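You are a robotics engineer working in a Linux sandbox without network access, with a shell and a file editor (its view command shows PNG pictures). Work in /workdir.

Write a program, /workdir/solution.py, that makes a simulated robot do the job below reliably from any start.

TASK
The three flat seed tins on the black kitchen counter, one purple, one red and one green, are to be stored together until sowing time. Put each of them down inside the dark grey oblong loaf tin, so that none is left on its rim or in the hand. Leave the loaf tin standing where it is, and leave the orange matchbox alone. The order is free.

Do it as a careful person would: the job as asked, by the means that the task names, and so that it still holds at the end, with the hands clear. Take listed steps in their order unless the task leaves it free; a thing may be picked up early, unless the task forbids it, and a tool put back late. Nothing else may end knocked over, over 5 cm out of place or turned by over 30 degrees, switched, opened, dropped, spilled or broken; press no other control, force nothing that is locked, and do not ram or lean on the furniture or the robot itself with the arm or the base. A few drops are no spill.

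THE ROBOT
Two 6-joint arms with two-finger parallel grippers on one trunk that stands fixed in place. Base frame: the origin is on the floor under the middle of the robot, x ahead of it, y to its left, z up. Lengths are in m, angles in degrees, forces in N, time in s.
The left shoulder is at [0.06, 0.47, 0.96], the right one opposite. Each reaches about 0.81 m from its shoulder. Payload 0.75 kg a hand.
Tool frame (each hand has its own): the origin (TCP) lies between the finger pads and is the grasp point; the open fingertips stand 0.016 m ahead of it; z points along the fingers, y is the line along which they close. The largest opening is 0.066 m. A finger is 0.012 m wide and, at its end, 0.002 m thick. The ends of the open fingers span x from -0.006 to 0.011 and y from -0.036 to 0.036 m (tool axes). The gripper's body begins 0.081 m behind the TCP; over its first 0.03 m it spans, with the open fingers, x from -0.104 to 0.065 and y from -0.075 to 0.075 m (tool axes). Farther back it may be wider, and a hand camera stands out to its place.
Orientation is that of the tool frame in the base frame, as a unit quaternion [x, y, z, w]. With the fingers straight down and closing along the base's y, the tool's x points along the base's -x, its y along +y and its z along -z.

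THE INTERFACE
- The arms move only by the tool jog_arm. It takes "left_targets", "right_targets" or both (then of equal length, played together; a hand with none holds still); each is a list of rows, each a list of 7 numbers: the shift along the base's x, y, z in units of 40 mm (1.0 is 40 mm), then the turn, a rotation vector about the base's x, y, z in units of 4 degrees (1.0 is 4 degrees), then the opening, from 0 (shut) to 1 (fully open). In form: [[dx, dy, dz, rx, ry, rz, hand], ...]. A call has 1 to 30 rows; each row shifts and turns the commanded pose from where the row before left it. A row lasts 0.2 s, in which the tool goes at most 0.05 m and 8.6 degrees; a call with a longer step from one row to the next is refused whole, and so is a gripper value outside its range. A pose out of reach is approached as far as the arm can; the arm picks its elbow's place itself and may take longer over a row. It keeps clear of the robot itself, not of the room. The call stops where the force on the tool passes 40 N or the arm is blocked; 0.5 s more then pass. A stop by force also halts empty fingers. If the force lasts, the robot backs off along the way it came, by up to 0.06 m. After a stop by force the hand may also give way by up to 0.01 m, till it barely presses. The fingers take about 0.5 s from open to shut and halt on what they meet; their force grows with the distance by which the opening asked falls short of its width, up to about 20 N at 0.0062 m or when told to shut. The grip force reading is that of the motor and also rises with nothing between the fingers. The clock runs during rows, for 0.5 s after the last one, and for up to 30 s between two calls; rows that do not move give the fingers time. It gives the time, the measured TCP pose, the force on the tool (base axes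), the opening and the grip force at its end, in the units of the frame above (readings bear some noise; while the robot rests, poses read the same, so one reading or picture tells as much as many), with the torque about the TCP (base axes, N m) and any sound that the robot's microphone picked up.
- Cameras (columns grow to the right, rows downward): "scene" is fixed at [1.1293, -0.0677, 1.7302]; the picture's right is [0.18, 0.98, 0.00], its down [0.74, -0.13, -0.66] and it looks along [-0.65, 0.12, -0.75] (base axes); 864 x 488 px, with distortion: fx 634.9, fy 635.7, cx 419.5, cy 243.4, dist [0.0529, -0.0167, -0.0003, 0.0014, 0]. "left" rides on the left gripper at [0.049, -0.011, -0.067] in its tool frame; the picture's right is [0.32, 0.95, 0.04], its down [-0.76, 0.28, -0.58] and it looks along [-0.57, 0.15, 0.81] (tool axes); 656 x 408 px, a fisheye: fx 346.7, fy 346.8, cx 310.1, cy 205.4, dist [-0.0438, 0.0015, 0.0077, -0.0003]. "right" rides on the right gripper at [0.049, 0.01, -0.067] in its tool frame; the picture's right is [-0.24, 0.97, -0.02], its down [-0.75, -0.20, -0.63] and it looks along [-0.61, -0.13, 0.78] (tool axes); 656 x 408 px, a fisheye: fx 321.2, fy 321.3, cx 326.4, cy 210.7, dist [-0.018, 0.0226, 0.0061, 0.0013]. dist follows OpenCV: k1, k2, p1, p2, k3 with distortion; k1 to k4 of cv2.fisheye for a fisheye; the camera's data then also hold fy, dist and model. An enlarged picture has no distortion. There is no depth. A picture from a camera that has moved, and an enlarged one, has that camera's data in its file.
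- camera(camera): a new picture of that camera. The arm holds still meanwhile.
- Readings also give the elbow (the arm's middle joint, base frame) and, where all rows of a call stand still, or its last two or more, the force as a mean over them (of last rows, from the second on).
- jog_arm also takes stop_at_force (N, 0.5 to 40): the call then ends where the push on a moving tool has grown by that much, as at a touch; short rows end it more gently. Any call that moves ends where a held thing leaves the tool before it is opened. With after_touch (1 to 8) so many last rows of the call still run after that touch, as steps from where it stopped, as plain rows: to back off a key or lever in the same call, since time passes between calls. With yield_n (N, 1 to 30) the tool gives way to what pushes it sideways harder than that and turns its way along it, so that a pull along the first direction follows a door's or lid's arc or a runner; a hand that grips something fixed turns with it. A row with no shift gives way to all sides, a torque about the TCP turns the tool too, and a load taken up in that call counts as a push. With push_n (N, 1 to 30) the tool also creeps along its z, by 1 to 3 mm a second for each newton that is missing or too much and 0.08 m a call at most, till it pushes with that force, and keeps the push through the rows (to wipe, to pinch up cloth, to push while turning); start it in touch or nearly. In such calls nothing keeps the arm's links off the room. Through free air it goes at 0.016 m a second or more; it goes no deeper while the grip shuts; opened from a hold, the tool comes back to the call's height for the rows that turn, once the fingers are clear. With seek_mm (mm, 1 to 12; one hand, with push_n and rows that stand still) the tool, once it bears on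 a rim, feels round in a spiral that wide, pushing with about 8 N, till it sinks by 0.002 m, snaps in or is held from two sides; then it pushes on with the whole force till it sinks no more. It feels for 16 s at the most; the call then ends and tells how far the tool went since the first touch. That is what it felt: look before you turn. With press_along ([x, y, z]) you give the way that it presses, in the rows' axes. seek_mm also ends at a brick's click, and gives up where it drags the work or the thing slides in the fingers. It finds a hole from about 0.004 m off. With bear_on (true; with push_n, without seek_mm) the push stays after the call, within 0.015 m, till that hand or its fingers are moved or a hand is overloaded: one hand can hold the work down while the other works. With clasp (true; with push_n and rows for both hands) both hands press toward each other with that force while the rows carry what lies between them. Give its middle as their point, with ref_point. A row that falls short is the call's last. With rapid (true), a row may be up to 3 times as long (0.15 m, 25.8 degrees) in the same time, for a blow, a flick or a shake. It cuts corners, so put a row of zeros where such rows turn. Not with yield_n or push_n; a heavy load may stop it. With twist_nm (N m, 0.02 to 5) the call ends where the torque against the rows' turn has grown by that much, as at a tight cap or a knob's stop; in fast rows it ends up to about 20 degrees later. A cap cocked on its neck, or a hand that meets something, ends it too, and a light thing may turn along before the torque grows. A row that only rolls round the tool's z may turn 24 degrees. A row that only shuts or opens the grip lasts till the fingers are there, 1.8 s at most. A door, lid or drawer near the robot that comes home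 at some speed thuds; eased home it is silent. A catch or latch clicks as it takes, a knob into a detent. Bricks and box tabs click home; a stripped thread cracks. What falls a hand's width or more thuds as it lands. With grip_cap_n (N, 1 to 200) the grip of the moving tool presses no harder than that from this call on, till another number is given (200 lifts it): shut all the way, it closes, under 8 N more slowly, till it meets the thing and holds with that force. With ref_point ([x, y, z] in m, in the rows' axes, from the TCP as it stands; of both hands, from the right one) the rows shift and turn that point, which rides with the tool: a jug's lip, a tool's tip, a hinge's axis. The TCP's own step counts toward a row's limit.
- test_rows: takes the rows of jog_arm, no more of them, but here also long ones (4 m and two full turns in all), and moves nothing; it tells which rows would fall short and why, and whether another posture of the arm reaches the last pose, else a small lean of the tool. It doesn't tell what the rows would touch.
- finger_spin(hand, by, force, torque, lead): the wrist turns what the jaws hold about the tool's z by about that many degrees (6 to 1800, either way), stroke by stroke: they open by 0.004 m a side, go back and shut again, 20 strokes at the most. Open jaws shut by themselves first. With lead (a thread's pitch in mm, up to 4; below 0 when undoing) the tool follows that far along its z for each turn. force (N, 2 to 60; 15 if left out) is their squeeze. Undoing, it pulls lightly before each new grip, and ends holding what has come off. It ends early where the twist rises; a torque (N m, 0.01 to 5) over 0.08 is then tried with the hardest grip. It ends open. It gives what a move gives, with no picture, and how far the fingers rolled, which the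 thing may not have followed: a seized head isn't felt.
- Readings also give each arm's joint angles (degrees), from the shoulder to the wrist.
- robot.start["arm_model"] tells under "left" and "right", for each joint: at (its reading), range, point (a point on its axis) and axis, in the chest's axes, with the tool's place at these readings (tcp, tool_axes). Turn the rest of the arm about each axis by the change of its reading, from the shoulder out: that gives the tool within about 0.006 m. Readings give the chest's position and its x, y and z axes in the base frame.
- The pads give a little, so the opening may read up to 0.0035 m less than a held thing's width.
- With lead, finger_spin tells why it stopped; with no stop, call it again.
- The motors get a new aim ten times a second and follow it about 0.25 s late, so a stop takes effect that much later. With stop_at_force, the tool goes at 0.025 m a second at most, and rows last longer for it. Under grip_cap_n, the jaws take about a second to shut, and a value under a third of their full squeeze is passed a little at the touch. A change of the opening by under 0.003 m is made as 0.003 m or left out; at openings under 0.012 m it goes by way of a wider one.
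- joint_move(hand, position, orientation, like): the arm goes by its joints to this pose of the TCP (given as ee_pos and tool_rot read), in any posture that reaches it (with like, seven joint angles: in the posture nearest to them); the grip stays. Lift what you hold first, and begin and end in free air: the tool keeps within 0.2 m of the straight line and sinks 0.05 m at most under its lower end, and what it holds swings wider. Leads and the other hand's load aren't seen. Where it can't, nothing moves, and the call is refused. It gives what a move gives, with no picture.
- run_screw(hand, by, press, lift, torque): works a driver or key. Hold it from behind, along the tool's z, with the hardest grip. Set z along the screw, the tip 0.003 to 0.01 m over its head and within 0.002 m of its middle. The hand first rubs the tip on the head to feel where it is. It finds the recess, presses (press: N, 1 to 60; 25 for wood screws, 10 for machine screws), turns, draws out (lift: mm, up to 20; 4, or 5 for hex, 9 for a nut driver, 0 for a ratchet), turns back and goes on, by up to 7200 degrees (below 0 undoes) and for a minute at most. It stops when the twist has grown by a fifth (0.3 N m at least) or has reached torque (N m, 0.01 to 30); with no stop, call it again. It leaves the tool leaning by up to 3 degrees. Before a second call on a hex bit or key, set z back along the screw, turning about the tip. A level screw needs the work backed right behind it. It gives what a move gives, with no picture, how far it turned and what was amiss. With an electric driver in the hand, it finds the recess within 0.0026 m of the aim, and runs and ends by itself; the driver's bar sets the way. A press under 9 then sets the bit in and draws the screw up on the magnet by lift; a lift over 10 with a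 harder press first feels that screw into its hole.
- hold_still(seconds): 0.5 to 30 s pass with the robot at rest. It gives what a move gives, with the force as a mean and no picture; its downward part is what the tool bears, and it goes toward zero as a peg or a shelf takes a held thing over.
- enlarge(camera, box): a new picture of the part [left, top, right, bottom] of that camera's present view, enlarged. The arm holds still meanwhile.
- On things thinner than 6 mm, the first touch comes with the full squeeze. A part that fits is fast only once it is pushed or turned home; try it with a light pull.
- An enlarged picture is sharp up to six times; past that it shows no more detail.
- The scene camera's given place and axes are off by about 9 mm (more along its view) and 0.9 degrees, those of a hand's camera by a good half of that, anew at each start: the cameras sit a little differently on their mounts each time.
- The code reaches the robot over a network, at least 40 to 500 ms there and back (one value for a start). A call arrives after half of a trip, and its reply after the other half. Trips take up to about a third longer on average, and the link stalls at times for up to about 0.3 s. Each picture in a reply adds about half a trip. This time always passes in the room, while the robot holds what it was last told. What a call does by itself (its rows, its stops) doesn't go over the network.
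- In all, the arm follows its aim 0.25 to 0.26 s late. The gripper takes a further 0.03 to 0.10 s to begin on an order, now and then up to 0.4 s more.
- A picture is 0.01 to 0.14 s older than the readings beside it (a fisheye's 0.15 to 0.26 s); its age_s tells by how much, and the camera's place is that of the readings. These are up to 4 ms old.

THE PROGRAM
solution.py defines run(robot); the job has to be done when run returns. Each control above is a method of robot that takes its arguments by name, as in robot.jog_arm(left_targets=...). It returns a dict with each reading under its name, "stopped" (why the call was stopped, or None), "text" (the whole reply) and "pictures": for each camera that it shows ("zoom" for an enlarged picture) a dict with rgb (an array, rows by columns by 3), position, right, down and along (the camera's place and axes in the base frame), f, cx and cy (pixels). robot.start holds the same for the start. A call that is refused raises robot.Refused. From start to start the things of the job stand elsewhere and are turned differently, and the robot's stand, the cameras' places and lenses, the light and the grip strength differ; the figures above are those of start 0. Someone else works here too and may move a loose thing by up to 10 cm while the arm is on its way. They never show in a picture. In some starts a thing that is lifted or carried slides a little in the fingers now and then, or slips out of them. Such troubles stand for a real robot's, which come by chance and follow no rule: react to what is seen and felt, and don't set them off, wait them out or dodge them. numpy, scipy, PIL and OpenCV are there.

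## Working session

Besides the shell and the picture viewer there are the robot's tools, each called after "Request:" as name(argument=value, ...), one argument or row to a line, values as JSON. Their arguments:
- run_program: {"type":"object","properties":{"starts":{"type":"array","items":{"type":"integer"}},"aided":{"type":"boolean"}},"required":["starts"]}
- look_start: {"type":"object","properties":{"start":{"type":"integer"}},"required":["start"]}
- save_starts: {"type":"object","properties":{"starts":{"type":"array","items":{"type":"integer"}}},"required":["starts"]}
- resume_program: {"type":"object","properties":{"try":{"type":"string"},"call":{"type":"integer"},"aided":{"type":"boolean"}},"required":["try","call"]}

Start 0 reads:
clock: 0.0
left_ee_pos: [0.2997, 0.4692, 1.1656]
left_tool_rot: [0.0, 1.0, 0.0, -0.004]
left_wrist_force: [-0.1, -0.2, -0.5]
left_moment: [0.03, -0.01, -0.02]
left_finger_gap: 0.066
left_finger_force: 0.1
left_joint angles: [0.2, -18.9, 0.0, 89.0, 0.0, 110.4, 0.1]
left_elbow: [0.0191, 0.47, 1.2629]
right_ee_pos: [0.297, -0.194, 1.1674]
right_tool_rot: [0.0, 1.0, -0.005, -0.004]
right_wrist_force: [-0.8, -0.2, 0.6]
right_moment: [0.04, 0.02, -0.02]
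right_finger_gap: 0.066
right_finger_force: 0.0
right_joint angles: [49.4, 5.7, 0.0, 61.8, 0.0, 113.2, 49.3]
right_elbow: [0.118, -0.4022, 1.253]
chest position: [-0.0001, -0.0, 0.96]
chest axes: [[1.0, 0.0, 0.0], [0.0, 1.0, 0.0], [0.0, 0.0, 1.0]]
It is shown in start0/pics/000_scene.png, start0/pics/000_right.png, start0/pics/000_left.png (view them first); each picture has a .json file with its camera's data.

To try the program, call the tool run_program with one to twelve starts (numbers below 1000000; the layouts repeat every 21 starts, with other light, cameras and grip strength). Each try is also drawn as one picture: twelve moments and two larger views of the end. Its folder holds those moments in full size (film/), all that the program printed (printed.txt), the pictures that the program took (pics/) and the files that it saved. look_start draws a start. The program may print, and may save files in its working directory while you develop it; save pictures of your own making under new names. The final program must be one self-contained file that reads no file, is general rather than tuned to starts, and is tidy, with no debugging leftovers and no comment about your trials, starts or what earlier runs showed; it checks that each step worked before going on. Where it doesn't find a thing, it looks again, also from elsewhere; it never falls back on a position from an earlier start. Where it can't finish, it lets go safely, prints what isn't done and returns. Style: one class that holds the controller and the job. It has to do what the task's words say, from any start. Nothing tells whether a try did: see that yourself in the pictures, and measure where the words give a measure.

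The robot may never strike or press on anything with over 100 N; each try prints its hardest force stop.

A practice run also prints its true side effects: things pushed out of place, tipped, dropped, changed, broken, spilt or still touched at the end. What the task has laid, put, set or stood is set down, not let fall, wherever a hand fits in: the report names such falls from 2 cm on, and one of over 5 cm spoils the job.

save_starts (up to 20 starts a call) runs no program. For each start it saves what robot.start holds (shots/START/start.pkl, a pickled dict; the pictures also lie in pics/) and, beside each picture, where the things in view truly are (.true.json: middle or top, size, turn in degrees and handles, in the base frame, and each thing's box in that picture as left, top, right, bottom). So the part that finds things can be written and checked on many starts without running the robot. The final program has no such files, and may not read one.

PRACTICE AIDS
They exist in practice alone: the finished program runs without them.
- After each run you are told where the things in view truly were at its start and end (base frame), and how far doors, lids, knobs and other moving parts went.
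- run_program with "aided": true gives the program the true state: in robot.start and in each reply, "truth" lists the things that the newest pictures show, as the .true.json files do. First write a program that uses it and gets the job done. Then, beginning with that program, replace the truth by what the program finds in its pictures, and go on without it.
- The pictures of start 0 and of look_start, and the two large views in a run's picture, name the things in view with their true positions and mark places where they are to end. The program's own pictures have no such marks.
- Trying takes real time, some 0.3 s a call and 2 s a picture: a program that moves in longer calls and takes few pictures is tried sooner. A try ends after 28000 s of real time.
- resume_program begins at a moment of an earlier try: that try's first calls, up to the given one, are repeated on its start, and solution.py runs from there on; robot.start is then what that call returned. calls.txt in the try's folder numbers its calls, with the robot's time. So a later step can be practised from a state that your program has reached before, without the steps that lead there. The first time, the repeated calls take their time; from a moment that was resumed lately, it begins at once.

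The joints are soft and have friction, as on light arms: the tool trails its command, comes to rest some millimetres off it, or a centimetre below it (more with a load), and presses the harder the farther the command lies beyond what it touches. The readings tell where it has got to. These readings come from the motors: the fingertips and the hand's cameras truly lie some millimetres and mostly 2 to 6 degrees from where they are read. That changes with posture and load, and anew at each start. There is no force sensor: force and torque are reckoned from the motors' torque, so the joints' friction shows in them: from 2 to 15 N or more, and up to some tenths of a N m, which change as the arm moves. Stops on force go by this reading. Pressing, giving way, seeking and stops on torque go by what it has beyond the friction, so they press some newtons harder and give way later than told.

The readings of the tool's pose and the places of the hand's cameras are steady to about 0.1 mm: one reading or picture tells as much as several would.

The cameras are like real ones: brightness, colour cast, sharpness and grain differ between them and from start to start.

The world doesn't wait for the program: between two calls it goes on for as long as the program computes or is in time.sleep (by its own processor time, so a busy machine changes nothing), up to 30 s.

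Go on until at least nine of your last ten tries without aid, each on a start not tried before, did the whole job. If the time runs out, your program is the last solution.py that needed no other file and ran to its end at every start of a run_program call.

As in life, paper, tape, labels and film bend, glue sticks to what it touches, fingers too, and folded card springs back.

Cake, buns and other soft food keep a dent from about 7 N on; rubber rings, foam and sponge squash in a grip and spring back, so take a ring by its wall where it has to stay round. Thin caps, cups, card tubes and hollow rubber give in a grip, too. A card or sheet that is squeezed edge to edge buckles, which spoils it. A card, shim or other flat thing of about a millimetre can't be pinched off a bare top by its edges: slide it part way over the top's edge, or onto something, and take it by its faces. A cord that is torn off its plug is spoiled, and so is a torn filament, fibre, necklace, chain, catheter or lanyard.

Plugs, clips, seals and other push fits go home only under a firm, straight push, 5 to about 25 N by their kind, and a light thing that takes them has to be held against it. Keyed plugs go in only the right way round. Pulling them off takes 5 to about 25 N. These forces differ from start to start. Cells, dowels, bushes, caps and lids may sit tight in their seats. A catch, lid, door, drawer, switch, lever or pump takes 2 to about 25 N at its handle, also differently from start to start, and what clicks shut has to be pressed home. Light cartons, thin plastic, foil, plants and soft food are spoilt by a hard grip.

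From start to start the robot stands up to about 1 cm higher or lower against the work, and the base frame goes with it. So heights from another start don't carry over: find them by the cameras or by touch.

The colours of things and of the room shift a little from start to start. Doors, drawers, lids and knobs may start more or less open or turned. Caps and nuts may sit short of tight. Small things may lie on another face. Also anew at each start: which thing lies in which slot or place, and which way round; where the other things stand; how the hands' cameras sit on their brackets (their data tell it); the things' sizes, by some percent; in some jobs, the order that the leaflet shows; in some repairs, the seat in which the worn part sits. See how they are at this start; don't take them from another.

```bash
cd /workdir; ls -laR . | head -50; cat start0/pics/*.json
```

```text
.:
total 16
drwxr-xr-x  4 agent agent 4096 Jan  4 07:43 .
drwxr-xr-x 22 root  root  4096 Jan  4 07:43 ..
drwxr-xr-x  2 agent agent 4096 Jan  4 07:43 pics
drwxr-xr-x  3 agent agent 4096 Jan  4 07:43 start0

./pics:
total 8
drwxr-xr-x 2 agent agent 4096 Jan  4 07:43 .
drwxr-xr-x 4 agent agent 4096 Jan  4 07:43 ..

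./start0:
total 12
drwxr-xr-x 3 agent agent 4096 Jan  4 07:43 .
drwxr-xr-x 4 agent agent 4096 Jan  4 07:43 ..
drwxr-xr-x 2 agent agent 4096 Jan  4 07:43 pics

./start0/pics:
total 1164
drwxr-xr-x 2 agent agent   4096 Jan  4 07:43 .
drwxr-xr-x 3 agent agent   4096 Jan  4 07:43 ..
-rw-r--r-- 1 agent agent    276 Jan  1  1970 000_left.json
-rw-r--r-- 1 agent agent 335046 Jan  1  1970 000_left.png
-rw-r--r-- 1 agent agent    274 Jan  1  1970 000_right.json
-rw-r--r-- 1 agent agent 312614 Jan  1  1970 000_right.png
-rw-r--r-- 1 agent agent    277 Jan  1  1970 000_scene.json
-rw-r--r-- 1 agent agent 516417 Jan  1  1970 000_scene.png
{"position": [0.2509, 0.4588, 1.2335], "right": [-0.3164, 0.9477, -0.0414], "down": [0.7648, 0.2807, 0.5799], "along": [0.5613, 0.1519, -0.8136], "f": 346.7, "cx": 310.1, "cy": 205.4, "fy": 346.8, "dist": [-0.0438, 0.0015, 0.0077, -0.0003], "model": "fisheye", "age_s": 0.193}{"position": [0.248, -0.1826, 1.2344], "right": [0.2405, 0.9706, 0.0101], "down": [0.7561, -0.1938, 0.6251], "along": [0.6086, -0.1428, -0.7805], "f": 321.2, "cx": 326.4, "cy": 210.7, "fy": 321.3, "dist": [-0.018, 0.0226, 0.0061, 0.0013], "model": "fisheye", "age_s": 0.198}{"position": [1.1293, -0.0677, 1.7302], "right": [0.1774, 0.9841, 0.0], "down": [0.7368, -0.1328, -0.6629], "along": [-0.6524, 0.1176, -0.7487], "f": 634.9, "cx": 419.5, "cy": 243.4, "fy": 635.7, "dist": [0.0529, -0.0167, -0.0003, 0.0014, 0], "model": "radial", "age_s": 0.041}
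```

View /workdir/start0/pics/000_scene.png

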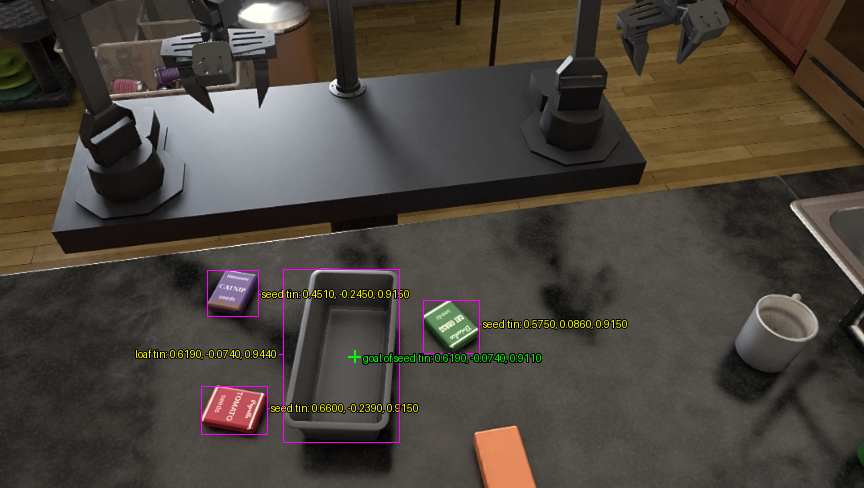

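View /workdir/start0/pics/000_right.png

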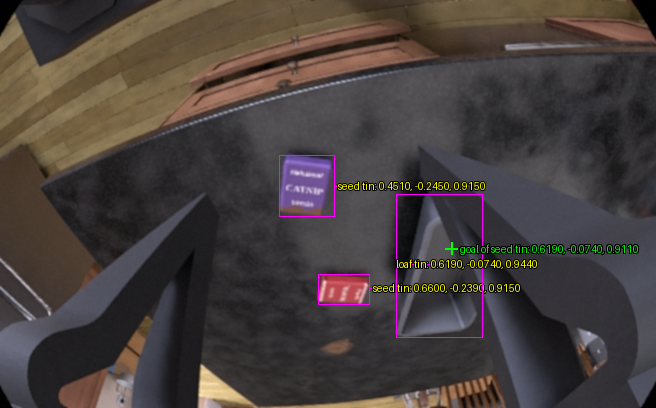

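View /workdir/start0/pics/000_left.png

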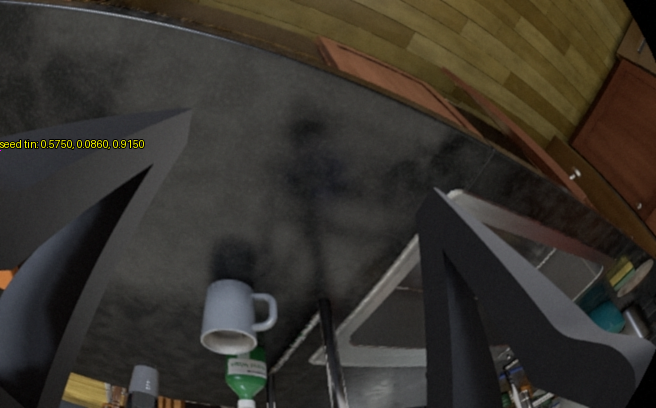

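Request:
save_starts(
  starts=[0,1,2,3,4,5,6,7,8,9,10,11,12,13,14,15,16,17,18,19],
)

```text
shots/0: start.pkl, pics/000_scene.true.json, pics/000_right.true.json, pics/000_left.true.json
shots/1: start.pkl, pics/000_scene.true.json, pics/000_right.true.json, pics/000_left.true.json
shots/2: start.pkl, pics/000_scene.true.json, pics/000_right.true.json, pics/000_left.true.json
shots/3: start.pkl, pics/000_scene.true.json, pics/000_right.true.json, pics/000_left.true.json
shots/4: start.pkl, pics/000_scene.true.json, pics/000_right.true.json, pics/000_left.true.json
shots/5: start.pkl, pics/000_scene.true.json, pics/000_right.true.json, pics/000_left.true.json
shots/6: start.pkl, pics/000_scene.true.json, pics/000_right.true.json, pics/000_left.true.json
shots/7: start.pkl, pics/000_scene.true.json, pics/000_right.true.json, pics/000_left.true.json
shots/8: start.pkl, pics/000_scene.true.json, pics/000_right.true.json, pics/000_left.true.json
shots/9: start.pkl, pics/000_scene.true.json, pics/000_right.true.json, pics/000_left.true.json
shots/10: start.pkl, pics/000_scene.true.json, pics/000_right.true.json, pics/000_left.true.json
shots/11: start.pkl, pics/000_scene.true.json, pics/000_right.true.json, pics/000_left.true.json
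shots/12: start.pkl, pics/000_scene.true.json, pics/000_right.true.json, pics/000_left.true.json
shots/13: start.pkl, pics/000_scene.true.json, pics/000_right.true.json, pics/000_left.true.json
shots/14: start.pkl, pics/000_scene.true.json, pics/000_right.true.json, pics/000_left.true.json
shots/15: start.pkl, pics/000_scene.true.json, pics/000_right.true.json, pics/000_left.true.json
shots/16: start.pkl, pics/000_scene.true.json, pics/000_right.true.json, pics/000_left.true.json
shots/17: start.pkl, pics/000_scene.true.json, pics/000_right.true.json, pics/000_left.true.json
shots/18: start.pkl, pics/000_scene.true.json, pics/000_right.true.json, pics/000_left.true.json
shots/19: start.pkl, pics/000_scene.true.json, pics/000_right.true.json, pics/000_left.true.json
```

```bash
cd /workdir; ls -R shots | head -40; cat shots/0/pics/*.true.json; nproc; free -g; python3 -c "import cv2, scipy, numpy; print(cv2.__version__, scipy.__version__, numpy.__version__)"; pip list 2>/dev/null
```

```text
shots:
0
1
10
11
12
13
14
15
16
17
18
19
2
3
4
5
6
7
8
9

shots/0:
pics
start.pkl

shots/0/pics:
000_left.json
000_left.png
000_left.true.json
000_right.json
000_right.png
000_right.true.json
000_scene.json
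000_scene.png
000_scene.true.json

shots/1:
pics
start.pkl
{"time_s": 0.0, "things": [{"name": "seed tin", "centre": [0.451, -0.245, 0.915], "size": [0.056, 0.076, 0.017], "yaw": 68.0, "tilt": 0, "foot_top_z": [0.907, 0.924]}, {"name": "loaf tin", "top": [0.619, -0.074, 0.911], "size": [0.214, 0.089], "yaw": 168.0}, {"name": "seed tin", "centre": [0.66, -0.239, 0.915], "size": [0.056, 0.076, 0.017], "yaw": -21.0, "tilt": 0, "foot_top_z": [0.907, 0.924]}, {"name": "seed tin", "centre": [0.575, 0.086, 0.915], "size": [0.056, 0.076, 0.017], "yaw": -63.0, "tilt": 0, "foot_top_z": [0.907, 0.924], "box": [-49, 140, -29, 150]}, {"name": "loaf tin", "centre": [0.619, -0.074, 0.944], "size": [0.26, 0.135, 0.074], "yaw": 168.0, "tilt": 0, "foot_top_z": [0.907, 0.981]}]}{"time_s": 0.0, "things": [{"name": "seed tin", "centre": [0.451, -0.245, 0.915], "size": [0.056, 0.076, 0.017], "yaw": 68.0, "tilt": 0, "foot_top_z": [0.907, 0.924], "box": [279, 155, 334, 216]}, {"name": "loaf tin", "top": [0.619, -0.074, 0.911], "size": [0.214, 0.089], "yaw": 168.0}, {"name": "seed tin", "centre": [0.66, -0.239, 0.915], "size": [0.056, 0.076, 0.017], "yaw": -21.0, "tilt": 0, "foot_top_z": [0.907, 0.924], "box": [318, 274, 369, 304]}, {"name": "seed tin", "centre": [0.575, 0.086, 0.915], "size": [0.056, 0.076, 0.017], "yaw": -63.0, "tilt": 0, "foot_top_z": [0.907, 0.924]}, {"name": "loaf tin", "centre": [0.619, -0.074, 0.944], "size": [0.26, 0.135, 0.074], "yaw": 168.0, "tilt": 0, "foot_top_z": [0.907, 0.981], "box": [396, 194, 482, 337]}]}{"time_s": 0.0, "things": [{"name": "seed tin", "centre": [0.451, -0.245, 0.915], "size": [0.056, 0.076, 0.017], "yaw": 68.0, "tilt": 0, "foot_top_z": [0.907, 0.924], "box": [207, 270, 258, 316]}, {"name": "loaf tin", "top": [0.619, -0.074, 0.911], "size": [0.214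, 0.089], "yaw": 168.0}, {"name": "seed tin", "centre": [0.66, -0.239, 0.915], "size": [0.056, 0.076, 0.017], "yaw": -21.0, "tilt": 0, "foot_top_z": [0.907, 0.924], "box": [201, 386, 267, 434]}, {"name": "seed tin", "centre": [0.575, 0.086, 0.915], "size": [0.056, 0.076, 0.017], "yaw": -63.0, "tilt": 0, "foot_top_z": [0.907, 0.924], "box": [423, 300, 479, 353]}, {"name": "loaf tin", "centre": [0.619, -0.074, 0.944], "size": [0.26, 0.135, 0.074], "yaw": 168.0, "tilt": 0, "foot_top_z": [0.907, 0.981], "box": [283, 269, 399, 442]}]}2
               total        used        free      shared  buff/cache   available
Mem:               3           0           3           0           0           3
Swap:              0           0           0
4.12.0 1.16.1 2.3.5
```

Request:
save_starts(
  starts=[20,21,22,23,24,25,26,27,28,29,30,31,32,33,34,35,36,37,38,39],
)

```text
shots/20: start.pkl, pics/000_scene.true.json, pics/000_right.true.json, pics/000_left.true.json
shots/21: start.pkl, pics/000_scene.true.json, pics/000_right.true.json, pics/000_left.true.json
shots/22: start.pkl, pics/000_scene.true.json, pics/000_right.true.json, pics/000_left.true.json
shots/23: start.pkl, pics/000_scene.true.json, pics/000_right.true.json, pics/000_left.true.json
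shots/24: start.pkl, pics/000_scene.true.json, pics/000_right.true.json, pics/000_left.true.json
shots/25: start.pkl, pics/000_scene.true.json, pics/000_right.true.json, pics/000_left.true.json
shots/26: start.pkl, pics/000_scene.true.json, pics/000_right.true.json, pics/000_left.true.json
shots/27: start.pkl, pics/000_scene.true.json, pics/000_right.true.json, pics/000_left.true.json
shots/28: start.pkl, pics/000_scene.true.json, pics/000_right.true.json, pics/000_left.true.json
shots/29: start.pkl, pics/000_scene.true.json, pics/000_right.true.json, pics/000_left.true.json
shots/30: start.pkl, pics/000_scene.true.json, pics/000_right.true.json, pics/000_left.true.json
shots/31: start.pkl, pics/000_scene.true.json, pics/000_right.true.json, pics/000_left.true.json
shots/32: start.pkl, pics/000_scene.true.json, pics/000_right.true.json, pics/000_left.true.json
shots/33: start.pkl, pics/000_scene.true.json, pics/000_right.true.json, pics/000_left.true.json
shots/34: start.pkl, pics/000_scene.true.json, pics/000_right.true.json, pics/000_left.true.json
shots/35: start.pkl, pics/000_scene.true.json, pics/000_right.true.json, pics/000_left.true.json
shots/36: start.pkl, pics/000_scene.true.json, pics/000_right.true.json, pics/000_left.true.json
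shots/37: start.pkl, pics/000_scene.true.json, pics/000_right.true.json, pics/000_left.true.json
shots/38: start.pkl, pics/000_scene.true.json, pics/000_right.true.json, pics/000_left.true.json
shots/39: start.pkl, pics/000_scene.true.json, pics/000_right.true.json, pics/000_left.true.json
```

```bash
cd /workdir; cat > sheet.py <<'E'
import sys, cv2, numpy as np
def sheet(paths, out, cols=3, scale=1.0):
    ims=[cv2.imread(p) if isinstance(p,str) else p for p in paths]
    h=max(i.shape[0] for i in ims); w=max(i.shape[1] for i in ims)
    rows=(len(ims)+cols-1)//cols
    S=np.zeros((rows*h,cols*w,3),np.uint8)
    for k,i in enumerate(ims):
        S[k//cols*h:k//cols*h+i.shape[0],k%cols*w:k%cols*w+i.shape[1]]=i
    if scale!=1: S=cv2.resize(S,None,fx=scale,fy=scale,interpolation=cv2.INTER_AREA)
    cv2.imwrite(out,S)
if __name__=='__main__':
    sheet(sys.argv[4:],sys.argv[1],int(sys.argv[2]),float(sys.argv[3]))
E
python3 sheet.py pics/a.png 3 0.75 shots/{1,2,3,4,5,6,7,8,9}/pics/000_scene.png
python3 sheet.py pics/b.png 3 0.75 shots/{10,11,12,13,14,15,16,17,18,19,20,21}/pics/000_scene.png
python3 - <<'E'
import pickle, json
s=pickle.load(open('shots/0/start.pkl','rb'))
for k,v in s.items():
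    if k=='pictures':
        for c,p in v.items(): print(c,{a:(b if a!='rgb' else b.shape) for a,b in p.items()})
    else: print(k,repr(v))
for i in range(22):
    t=json.load(open(f'shots/{i}/pics/000_scene.true.json'))
    s=pickle.load(open(f'shots/{i}/start.pkl','rb'))
    print(i,s['left_ee_pos'],s['right_ee_pos'],s['pictures']['scene']['position'])
    for th in t['things']:
        if 'centre' in th: print('   ',th['name'],th['centre'],th['size'],th['yaw'],th['tilt'],th['foot_top_z'],th.get('box'))
E
```

```text
stopped None
text 'clock: 0.0\nleft_ee_pos: [0.2997, 0.4692, 1.1656]\nleft_tool_rot: [0.0, 1.0, 0.0, -0.004]\nleft_wrist_force: [-0.1, -0.2, -0.5]\nleft_moment: [0.03, -0.01, -0.02]\nleft_finger_gap: 0.066\nleft_finger_force: 0.1\nleft_joint angles: [0.2, -18.9, 0.0, 89.0, 0.0, 110.4, 0.1]\nleft_elbow: [0.0191, 0.47, 1.2629]\nright_ee_pos: [0.297, -0.194, 1.1674]\nright_tool_rot: [0.0, 1.0, -0.005, -0.004]\nright_wrist_force: [-0.8, -0.2, 0.6]\nright_moment: [0.04, 0.02, -0.02]\nright_finger_gap: 0.066\nright_finger_force: 0.0\nright_joint angles: [49.4, 5.7, 0.0, 61.8, 0.0, 113.2, 49.3]\nright_elbow: [0.118, -0.4022, 1.253]\nchest position: [-0.0001, -0.0, 0.96]\nchest axes: [[1.0, 0.0, 0.0], [0.0, 1.0, 0.0], [0.0, 0.0, 1.0]]'
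clock 0.0
left_ee_pos [0.2997, 0.4692, 1.1656]
left_tool_rot [0.0, 1.0, 0.0, -0.004]
left_wrist_force [-0.1, -0.2, -0.5]
left_moment [0.03, -0.01, -0.02]
left_finger_gap 0.066
left_finger_force 0.1
left_joint angles [0.2, -18.9, 0.0, 89.0, 0.0, 110.4, 0.1]
left_elbow [0.0191, 0.47, 1.2629]
right_ee_pos [0.297, -0.194, 1.1674]
right_tool_rot [0.0, 1.0, -0.005, -0.004]
right_wrist_force [-0.8, -0.2, 0.6]
right_moment [0.04, 0.02, -0.02]
right_finger_gap 0.066
right_finger_force 0.0
right_joint angles [49.4, 5.7, 0.0, 61.8, 0.0, 113.2, 49.3]
right_elbow [0.118, -0.4022, 1.253]
chest position [-0.0001, -0.0, 0.96]
chest axes [[1.0, 0.0, 0.0], [0.0, 1.0, 0.0], [0.0, 0.0, 1.0]]
scene {'position': array([ 1.1293, -0.0677,  1.7302]), 'right': array([0.1774, 0.9841, 0.    ]), 'down': array([ 0.7368, -0.1328, -0.6629]), 'along': array([-0.6524,  0.1176, -0.7487]), 'f': 634.9, 'cx': 419.5, 'cy': 243.4, 'fy': 635.7, 'dist': array([ 0.0529, -0.0167, -0.0003,  0.0014,  0.    ]), 'model': 'radial', 'age_s': 0.041, 'rgb': (488, 864, 3)}
right {'position': array([ 0.248 , -0.1826,  1.2344]), 'right': array([0.2405, 0.9706, 0.0101]), 'down': array([ 0.7561, -0.1938,  0.6251]), 'along': array([ 0.6086, -0.1428, -0.7805]), 'f': 321.2, 'cx': 326.4, 'cy': 210.7, 'fy': 321.3, 'dist': array([-0.018 ,  0.0226,  0.0061,  0.0013]), 'model': 'fisheye', 'age_s': 0.198, 'rgb': (408, 656, 3)}
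left {'position': array([0.2509, 0.4588, 1.2335]), 'right': array([-0.3164,  0.9477, -0.0414]), 'down': array([0.7648, 0.2807, 0.5799]), 'along': array([ 0.5613,  0.1519, -0.8136]), 'f': 346.7, 'cx': 310.1, 'cy': 205.4, 'fy': 346.8, 'dist': array([-0.0438,  0.0015,  0.0077, -0.0003]), 'model': 'fisheye', 'age_s': 0.193, 'rgb': (408, 656, 3)}
arm_model {'left': {'at': [0.16, -18.9, 0.0, 88.98, 0.0, 110.38, 0.1], 'range': [[-175.0, 175.0], [-104.0, 70.0], [0.0, 0.0], [2.0, 178.0], [-175.0, 175.0], [-105.0, 126.0], [-175.0, 175.0]], 'point': [[0.06, 0.47, -0.0481], [0.06, 0.47, 0.0], [0.06, 0.47, 0.0], [0.0192, 0.4701, 0.3031], [0.2072, 0.4696, 0.3713], [0.3012, 0.4693, 0.4053], [0.3004, 0.4693, 0.3006]], 'axis': [[0.0, 0.0, -1.0], [0.0027, 1.0, 0.0], [0.0, 0.0, 0.0], [0.0027, 1.0, 0.0], [-0.9402, 0.0026, -0.3407], [0.0028, 1.0, -0.0001], [0.0081, 0.0, 1.0]], 'slides': [False, False, False, False, False, False, False], 'tcp': [0.2997, 0.4693, 0.2056], 'tool_axes': [[-1.0, 0.0002, 0.0073], [0.0002, 1.0, 0.0], [-0.0073, 0.0, -1.0]]}, 'right': {'at': [49.38, 5.7, 0.0, 61.84, -0.02, 113.18, 49.31], 'range': [[-175.0, 175.0], [-104.0, 70.0], [0.0, 0.0], [2.0, 178.0], [-175.0, 175.0], [-105.0, 126.0], [-175.0, 175.0]], 'point': [[0.06, -0.47, -0.048], [0.06, -0.47, 0.0], [0.06, -0.47, 0.0], [0.118, -0.4024, 0.2926], [0.2383, -0.2621, 0.369], [0.2985, -0.192, 0.4072], [0.2977, -0.193, 0.3025]], 'axis': [[0.0, 0.0, 1.0], [-0.759, 0.6511, 0.0], [0.0, 0.0, 0.0], [-0.759, 0.6511, 0.0], [0.6017, 0.7014, 0.3821], [-0.7589, 0.6512, -0.0003], [-0.0079, -0.0098, -0.9999]], 'slides': [False, False, False, False, False, False, False], 'tcp': [0.297, -0.1939, 0.2075], 'tool_axes': [[-1.0, -0.0002, 0.0071], [-0.0003, 1.0, -0.0097], [-0.0071, -0.0098, -0.9999]]}}
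0 [0.2997, 0.4692, 1.1656] [0.297, -0.194, 1.1674] [ 1.1293 -0.0677  1.7302]
    seed tin [0.451, -0.245, 0.915] [0.056, 0.076, 0.017] 68.0 0 [0.907, 0.924] [207, 270, 258, 316]
    seed tin [0.66, -0.239, 0.915] [0.056, 0.076, 0.017] -21.0 0 [0.907, 0.924] [201, 386, 267, 434]
    seed tin [0.575, 0.086, 0.915] [0.056, 0.076, 0.017] -63.0 0 [0.907, 0.924] [423, 300, 479, 353]
    loaf tin [0.619, -0.074, 0.944] [0.26, 0.135, 0.074] 168.0 0 [0.907, 0.981] [283, 269, 399, 442]
1 [0.3007, 0.4697, 1.1783] [0.284, -0.3075, 1.1818] [ 1.2034 -0.3529  1.6646]
    seed tin [0.478, -0.467, 0.928] [0.059, 0.08, 0.017] -36.0 0 [0.92, 0.937] [179, 342, 248, 387]
    seed tin [0.591, -0.438, 0.928] [0.059, 0.08, 0.017] -166.0 0 [0.92, 0.937] [206, 390, 278, 449]
    seed tin [0.558, -0.139, 0.928] [0.059, 0.08, 0.017] -85.0 0 [0.92, 0.937] [417, 324, 471, 375]
    loaf tin [0.548, -0.286, 0.957] [0.268, 0.139, 0.075] 174.0 0 [0.92, 0.994] [288, 271, 406, 442]
2 [0.3007, 0.4699, 1.1681] [0.2663, -0.1147, 1.1729] [0.9276 0.2291 1.7103]
    seed tin [0.361, -0.132, 0.923] [0.053, 0.072, 0.018] 48.0 0 [0.914, 0.932] [229, 273, 286, 320]
    seed tin [0.526, -0.106, 0.923] [0.053, 0.072, 0.018] -170.0 0 [0.914, 0.932] [202, 375, 264, 415]
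    seed tin [0.376, 0.125, 0.923] [0.053, 0.072, 0.018] 3.0 0 [0.914, 0.932] [395, 308, 447, 345]
    loaf tin [0.463, 0.005, 0.95] [0.242, 0.126, 0.072] -174.0 0 [0.914, 0.986] [254, 270, 378, 440]
    mug [0.599, 0.617, 0.958] [0.117, 0.078, 0.088] 136.0 0 [0.914, 1.002] [796, 492, 862, 501]
3 [0.3006, 0.4702, 1.1837] [0.2817, -0.2148, 1.1883] [0.994  0.0757 1.8284]
    seed tin [0.517, -0.314, 0.911] [0.056, 0.077, 0.019] 103.0 0 [0.901, 0.92] [183, 293, 223, 343]
    seed tin [0.632, -0.205, 0.911] [0.056, 0.077, 0.019] 138.0 0 [0.901, 0.92] [227, 358, 288, 418]
    seed tin [0.55, 0.083, 0.911] [0.056, 0.077, 0.019] -160.0 0 [0.901, 0.92] [425, 321, 481, 367]
    loaf tin [0.577, -0.063, 0.937] [0.253, 0.131, 0.072] -177.0 0 [0.901, 0.973] [299, 265, 399, 429]
    mug [0.652, 0.449, 0.945] [0.117, 0.078, 0.088] 142.0 0 [0.901, 0.989] [673, 372, 756, 457]
4 [0.2752, 0.0933, 1.1627] [0.2759, -0.0917, 1.1628] [ 1.3588 -0.226   1.7002]
    seed tin [0.398, -0.108, 0.914] [0.058, 0.079, 0.019] -179.0 0 [0.905, 0.924] [346, 268, 391, 298]
    seed tin [0.618, -0.105, 0.914] [0.058, 0.079, 0.019] -97.0 0 [0.905, 0.924] [374, 343, 412, 387]
    seed tin [0.486, 0.177, 0.914] [0.058, 0.079, 0.019] 77.0 0 [0.905, 0.924] [506, 271, 542, 304]
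    loaf tin [0.598, 0.004, 0.941] [0.252, 0.131, 0.072] 177.0 0 [0.905, 0.977] [403, 268, 511, 398]
5 [0.2999, 0.4705, 1.1669] [0.2964, -0.1956, 1.1686] [ 1.1493 -0.0177  1.5867]
    seed tin [0.435, -0.168, 0.926] [0.055, 0.074, 0.019] 158.0 0 [0.916, 0.935] [237, 274, 295, 311]
    seed tin [0.61, -0.156, 0.926] [0.055, 0.074, 0.019] -141.0 0 [0.916, 0.935] [232, 352, 301, 411]
    seed tin [0.509, 0.106, 0.926] [0.055, 0.074, 0.019] 141.0 0 [0.916, 0.935] [418, 286, 475, 329]
    loaf tin [0.568, -0.029, 0.949] [0.267, 0.139, 0.066] -178.0 0 [0.916, 0.982] [305, 253, 422, 421]
6 [0.3, 0.4706, 1.1648] [0.2638, -0.1223, 1.168] [ 0.9096 -0.7191  1.8392]
    seed tin [0.45, -0.133, 0.926] [0.057, 0.078, 0.019] -89.0 0 [0.916, 0.935] [373, 333, 424, 375]
    seed tin [0.575, -0.156, 0.926] [0.057, 0.078, 0.019] -149.0 0 [0.916, 0.935] [432, 374, 467, 418]
    seed tin [0.522, 0.106, 0.926] [0.057, 0.078, 0.019] -101.0 0 [0.916, 0.935] [481, 274, 523, 304]
    loaf tin [0.58, -0.017, 0.949] [0.252, 0.131, 0.066] 176.0 0 [0.916, 0.982] [421, 276, 573, 394]
7 [0.3006, 0.4704, 1.1763] [0.3137, -0.2781, 1.1785] [1.0745 0.2132 1.7062]
    seed tin [0.311, -0.259, 0.928] [0.052, 0.072, 0.017] 43.0 0 [0.919, 0.937] [230, 250, 280, 284]
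    seed tin [0.54, -0.281, 0.928] [0.052, 0.072, 0.017] 142.0 0 [0.919, 0.937] [147, 341, 202, 391]
    seed tin [0.435, 0.127, 0.928] [0.052, 0.072, 0.017] -135.0 0 [0.919, 0.937] [431, 339, 488, 384]
    loaf tin [0.487, -0.096, 0.955] [0.242, 0.126, 0.072] -171.0 0 [0.919, 0.992] [237, 273, 357, 424]
8 [0.3004, 0.4697, 1.1684] [0.3089, -0.2824, 1.1715] [0.9815 0.0599 1.8497]
    seed tin [0.385, -0.337, 0.928] [0.058, 0.079, 0.019] 6.0 0 [0.919, 0.938] [167, 250, 223, 286]
    seed tin [0.604, -0.293, 0.928] [0.058, 0.079, 0.019] 146.0 0 [0.919, 0.938] [153, 365, 223, 428]
    seed tin [0.549, -0.007, 0.928] [0.058, 0.079, 0.019] 105.0 0 [0.919, 0.938] [366, 336, 414, 394]
    loaf tin [0.528, -0.149, 0.952] [0.27, 0.141, 0.066] -180.0 0 [0.919, 0.985] [224, 254, 348, 428]
    mug [0.625, 0.604, 0.963] [0.117, 0.078, 0.088] 130.0 0 [0.919, 1.007] [785, 389, 884, 472]
9 [0.3004, 0.4703, 1.1632] [0.3037, -0.1833, 1.1662] [ 1.0197 -0.339   1.5951]
    seed tin [0.474, -0.179, 0.922] [0.055, 0.075, 0.018] -175.0 0 [0.914, 0.931] [289, 305, 350, 354]
    seed tin [0.58, -0.18, 0.922] [0.055, 0.075, 0.018] 17.0 0 [0.914, 0.931] [317, 352, 382, 412]
    seed tin [0.57, 0.129, 0.922] [0.055, 0.075, 0.018] -51.0 0 [0.914, 0.931] [493, 273, 547, 312]
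    loaf tin [0.624, -0.021, 0.947] [0.233, 0.121, 0.067] 175.0 0 [0.914, 0.98] [393, 266, 548, 426]
10 [0.3003, 0.4707, 1.1665] [0.2573, -0.1329, 1.1712] [ 0.8368 -0.313   1.7158]
    seed tin [0.396, -0.142, 0.927] [0.054, 0.074, 0.019] 156.0 0 [0.917, 0.936] [346, 294, 395, 333]
    seed tin [0.576, -0.151, 0.927] [0.054, 0.074, 0.019] -179.0 0 [0.917, 0.936] [400, 371, 459, 429]
    seed tin [0.484, 0.151, 0.927] [0.054, 0.074, 0.019] 16.0 0 [0.917, 0.936] [510, 238, 554, 281]
    loaf tin [0.541, 0.007, 0.951] [0.258, 0.134, 0.067] 176.0 0 [0.917, 0.985] [420, 239, 579, 396]
11 [0.2765, 0.0905, 1.1691] [0.2707, -0.1055, 1.1698] [ 0.9997 -0.2802  1.5506]
    seed tin [0.538, -0.188, 0.928] [0.053, 0.073, 0.018] -74.0 0 [0.919, 0.937] [297, 381, 364, 445]
    seed tin [0.567, -0.068, 0.928] [0.053, 0.073, 0.018] 177.0 0 [0.919, 0.937] [394, 369, 460, 423]
    seed tin [0.521, 0.197, 0.928] [0.053, 0.073, 0.018] -92.0 0 [0.919, 0.937] [548, 287, 600, 326]
    loaf tin [0.557, 0.083, 0.951] [0.25, 0.13, 0.066] -170.0 0 [0.919, 0.984] [436, 259, 628, 424]
12 [0.3001, 0.4699, 1.1621] [0.2535, -0.141, 1.1665] [ 1.094  -0.184   1.5653]
    seed tin [0.396, -0.284, 0.918] [0.056, 0.076, 0.018] -172.0 0 [0.909, 0.927] [184, 312, 246, 358]
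    seed tin [0.558, -0.157, 0.918] [0.056, 0.076, 0.018] -103.0 0 [0.909, 0.927] [298, 375, 347, 432]
    seed tin [0.493, 0.082, 0.918] [0.056, 0.076, 0.018] 159.0 0 [0.909, 0.927] [456, 312, 511, 348]
    loaf tin [0.515, -0.041, 0.945] [0.264, 0.137, 0.072] -180.0 0 [0.909, 0.981] [335, 259, 485, 437]
    mug [0.566, 0.654, 0.953] [0.117, 0.078, 0.088] 141.0 0 [0.909, 0.997] [833, 237, 881, 319]
13 [0.2742, 0.0973, 1.1653] [0.2729, -0.1003, 1.1648] [ 0.9436 -0.0674  1.6498]
    seed tin [0.444, -0.214, 0.915] [0.055, 0.075, 0.017] 115.0 0 [0.906, 0.923] [238, 304, 291, 357]
    seed tin [0.549, -0.069, 0.915] [0.055, 0.075, 0.017] -44.0 0 [0.906, 0.923] [335, 351, 398, 408]
    seed tin [0.506, 0.205, 0.915] [0.055, 0.075, 0.017] -11.0 0 [0.906, 0.923] [517, 312, 571, 349]
    loaf tin [0.54, 0.061, 0.943] [0.253, 0.132, 0.073] -178.0 0 [0.906, 0.979] [399, 263, 530, 441]
14 [0.2597, 0.1299, 1.1694] [0.2688, -0.1102, 1.1693] [0.8749 0.1274 1.7148]
    seed tin [0.435, -0.164, 0.921] [0.051, 0.069, 0.019] -85.0 0 [0.912, 0.931] [261, 274, 309, 323]
    seed tin [0.599, -0.105, 0.921] [0.051, 0.069, 0.019] 89.0 0 [0.912, 0.931] [254, 385, 312, 449]
    seed tin [0.474, 0.198, 0.921] [0.051, 0.069, 0.019] 55.0 0 [0.912, 0.931] [507, 347, 570, 408]
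    loaf tin [0.5, 0.022, 0.948] [0.238, 0.124, 0.071] 5.0 0 [0.912, 0.983] [333, 262, 460, 449]
15 [0.2565, 0.3899, 1.1811] [0.3005, -0.4703, 1.1576] [0.5205 0.9087 1.5853]
    seed tin [0.498, 0.123, 0.929] [0.057, 0.078, 0.019] 180.0 0 [0.919, 0.939] [389, 199, 422, 234]
    seed tin [0.661, 0.234, 0.929] [0.057, 0.078, 0.019] -107.0 0 [0.919, 0.939] [280, 248, 338, 269]
    seed tin [0.574, 0.502, 0.929] [0.057, 0.078, 0.019] 43.0 0 [0.919, 0.939] [327, 372, 398, 440]
    loaf tin [0.571, 0.375, 0.956] [0.259, 0.135, 0.074] -3.0 0 [0.919, 0.993] [259, 263, 456, 362]
16 [0.3002, 0.4704, 1.1577] [0.2943, -0.3854, 1.1585] [0.9012 0.3089 1.8891]
    seed tin [0.345, -0.377, 0.909] [0.059, 0.081, 0.018] -120.0 0 [0.9, 0.918] [216, 226, 267, 266]
    seed tin [0.567, -0.411, 0.909] [0.059, 0.081, 0.018] -21.0 0 [0.9, 0.918] [118, 301, 172, 353]
    seed tin [0.534, -0.048, 0.909] [0.059, 0.081, 0.018] 71.0 0 [0.9, 0.918] [303, 373, 364, 431]
    loaf tin [0.551, -0.246, 0.935] [0.241, 0.125, 0.071] -16.0 0 [0.9, 0.971] [132, 277, 299, 419]
17 [0.2674, 0.1142, 1.1718] [0.3, -0.4705, 1.1574] [ 1.3602 -0.0156  1.8065]
    seed tin [0.424, -0.182, 0.928] [0.057, 0.078, 0.018] 49.0 0 [0.919, 0.937] [378, 278, 426, 315]
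    seed tin [0.544, -0.066, 0.928] [0.057, 0.078, 0.018] 69.0 0 [0.919, 0.937] [435, 325, 480, 368]
    seed tin [0.48, 0.206, 0.928] [0.057, 0.078, 0.018] -86.0 0 [0.919, 0.937] [590, 314, 629, 349]
    loaf tin [0.512, 0.059, 0.952] [0.25, 0.13, 0.066] 177.0 0 [0.919, 0.985] [488, 267, 569, 389]
18 [0.2703, 0.106, 1.1672] [0.2639, -0.1213, 1.168] [0.681  0.6525 1.9967]
    seed tin [0.434, -0.124, 0.924] [0.055, 0.075, 0.017] -50.0 0 [0.916, 0.932] [402, 211, 441, 247]
    seed tin [0.591, -0.156, 0.924] [0.055, 0.075, 0.017] -28.0 0 [0.916, 0.932] [328, 223, 362, 256]
    seed tin [0.499, 0.155, 0.924] [0.055, 0.075, 0.017] -177.0 0 [0.916, 0.932] [420, 328, 462, 374]
    loaf tin [0.602, 0.013, 0.949] [0.255, 0.133, 0.066] 177.0 0 [0.916, 0.982] [287, 247, 435, 345]
19 [0.3003, 0.4703, 1.1642] [0.2759, -0.2216, 1.169] [1.0273 0.357  1.6321]
    seed tin [0.365, -0.327, 0.924] [0.055, 0.076, 0.019] 100.0 0 [0.914, 0.934] [179, 247, 228, 284]
    seed tin [0.531, -0.267, 0.924] [0.055, 0.076, 0.019] 174.0 0 [0.914, 0.934] [133, 317, 198, 363]
    seed tin [0.436, 0.079, 0.924] [0.055, 0.076, 0.019] -97.0 0 [0.914, 0.934] [373, 335, 429, 387]
    loaf tin [0.475, -0.1, 0.948] [0.248, 0.129, 0.068] -170.0 0 [0.914, 0.982] [198, 260, 343, 409]
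    mug [0.667, 0.526, 0.958] [0.117, 0.078, 0.088] 128.0 0 [0.914, 1.002] None
20 [0.3001, 0.4702, 1.1631] [0.269, -0.3208, 1.166] [ 0.9747 -0.4865  1.7719]
    seed tin [0.412, -0.388, 0.917] [0.057, 0.078, 0.019] 28.0 0 [0.907, 0.926] [282, 302, 327, 345]
    seed tin [0.635, -0.393, 0.917] [0.057, 0.078, 0.019] 124.0 0 [0.907, 0.926] [331, 390, 383, 437]
    seed tin [0.559, -0.094, 0.917] [0.057, 0.078, 0.019] 15.0 0 [0.907, 0.926] [441, 284, 483, 323]
    loaf tin [0.544, -0.241, 0.943] [0.234, 0.122, 0.072] 174.0 0 [0.907, 0.979] [349, 265, 454, 385]
21 [0.2998, 0.4695, 1.166] [0.2915, -0.2018, 1.1678] [0.1666 0.5472 1.8547]
    seed tin [0.451, -0.245, 0.915] [0.056, 0.076, 0.017] 68.0 0 [0.907, 0.924] [446, 225, 493, 265]
    seed tin [0.66, -0.239, 0.915] [0.056, 0.076, 0.017] -21.0 0 [0.907, 0.924] [346, 200, 392, 236]
    seed tin [0.575, 0.086, 0.915] [0.056, 0.076, 0.017] -63.0 0 [0.907, 0.924] [301, 347, 350, 384]
    loaf tin [0.619, -0.074, 0.944] [0.26, 0.135, 0.074] 168.0 0 [0.907, 0.981] [265, 211, 424, 333]
```

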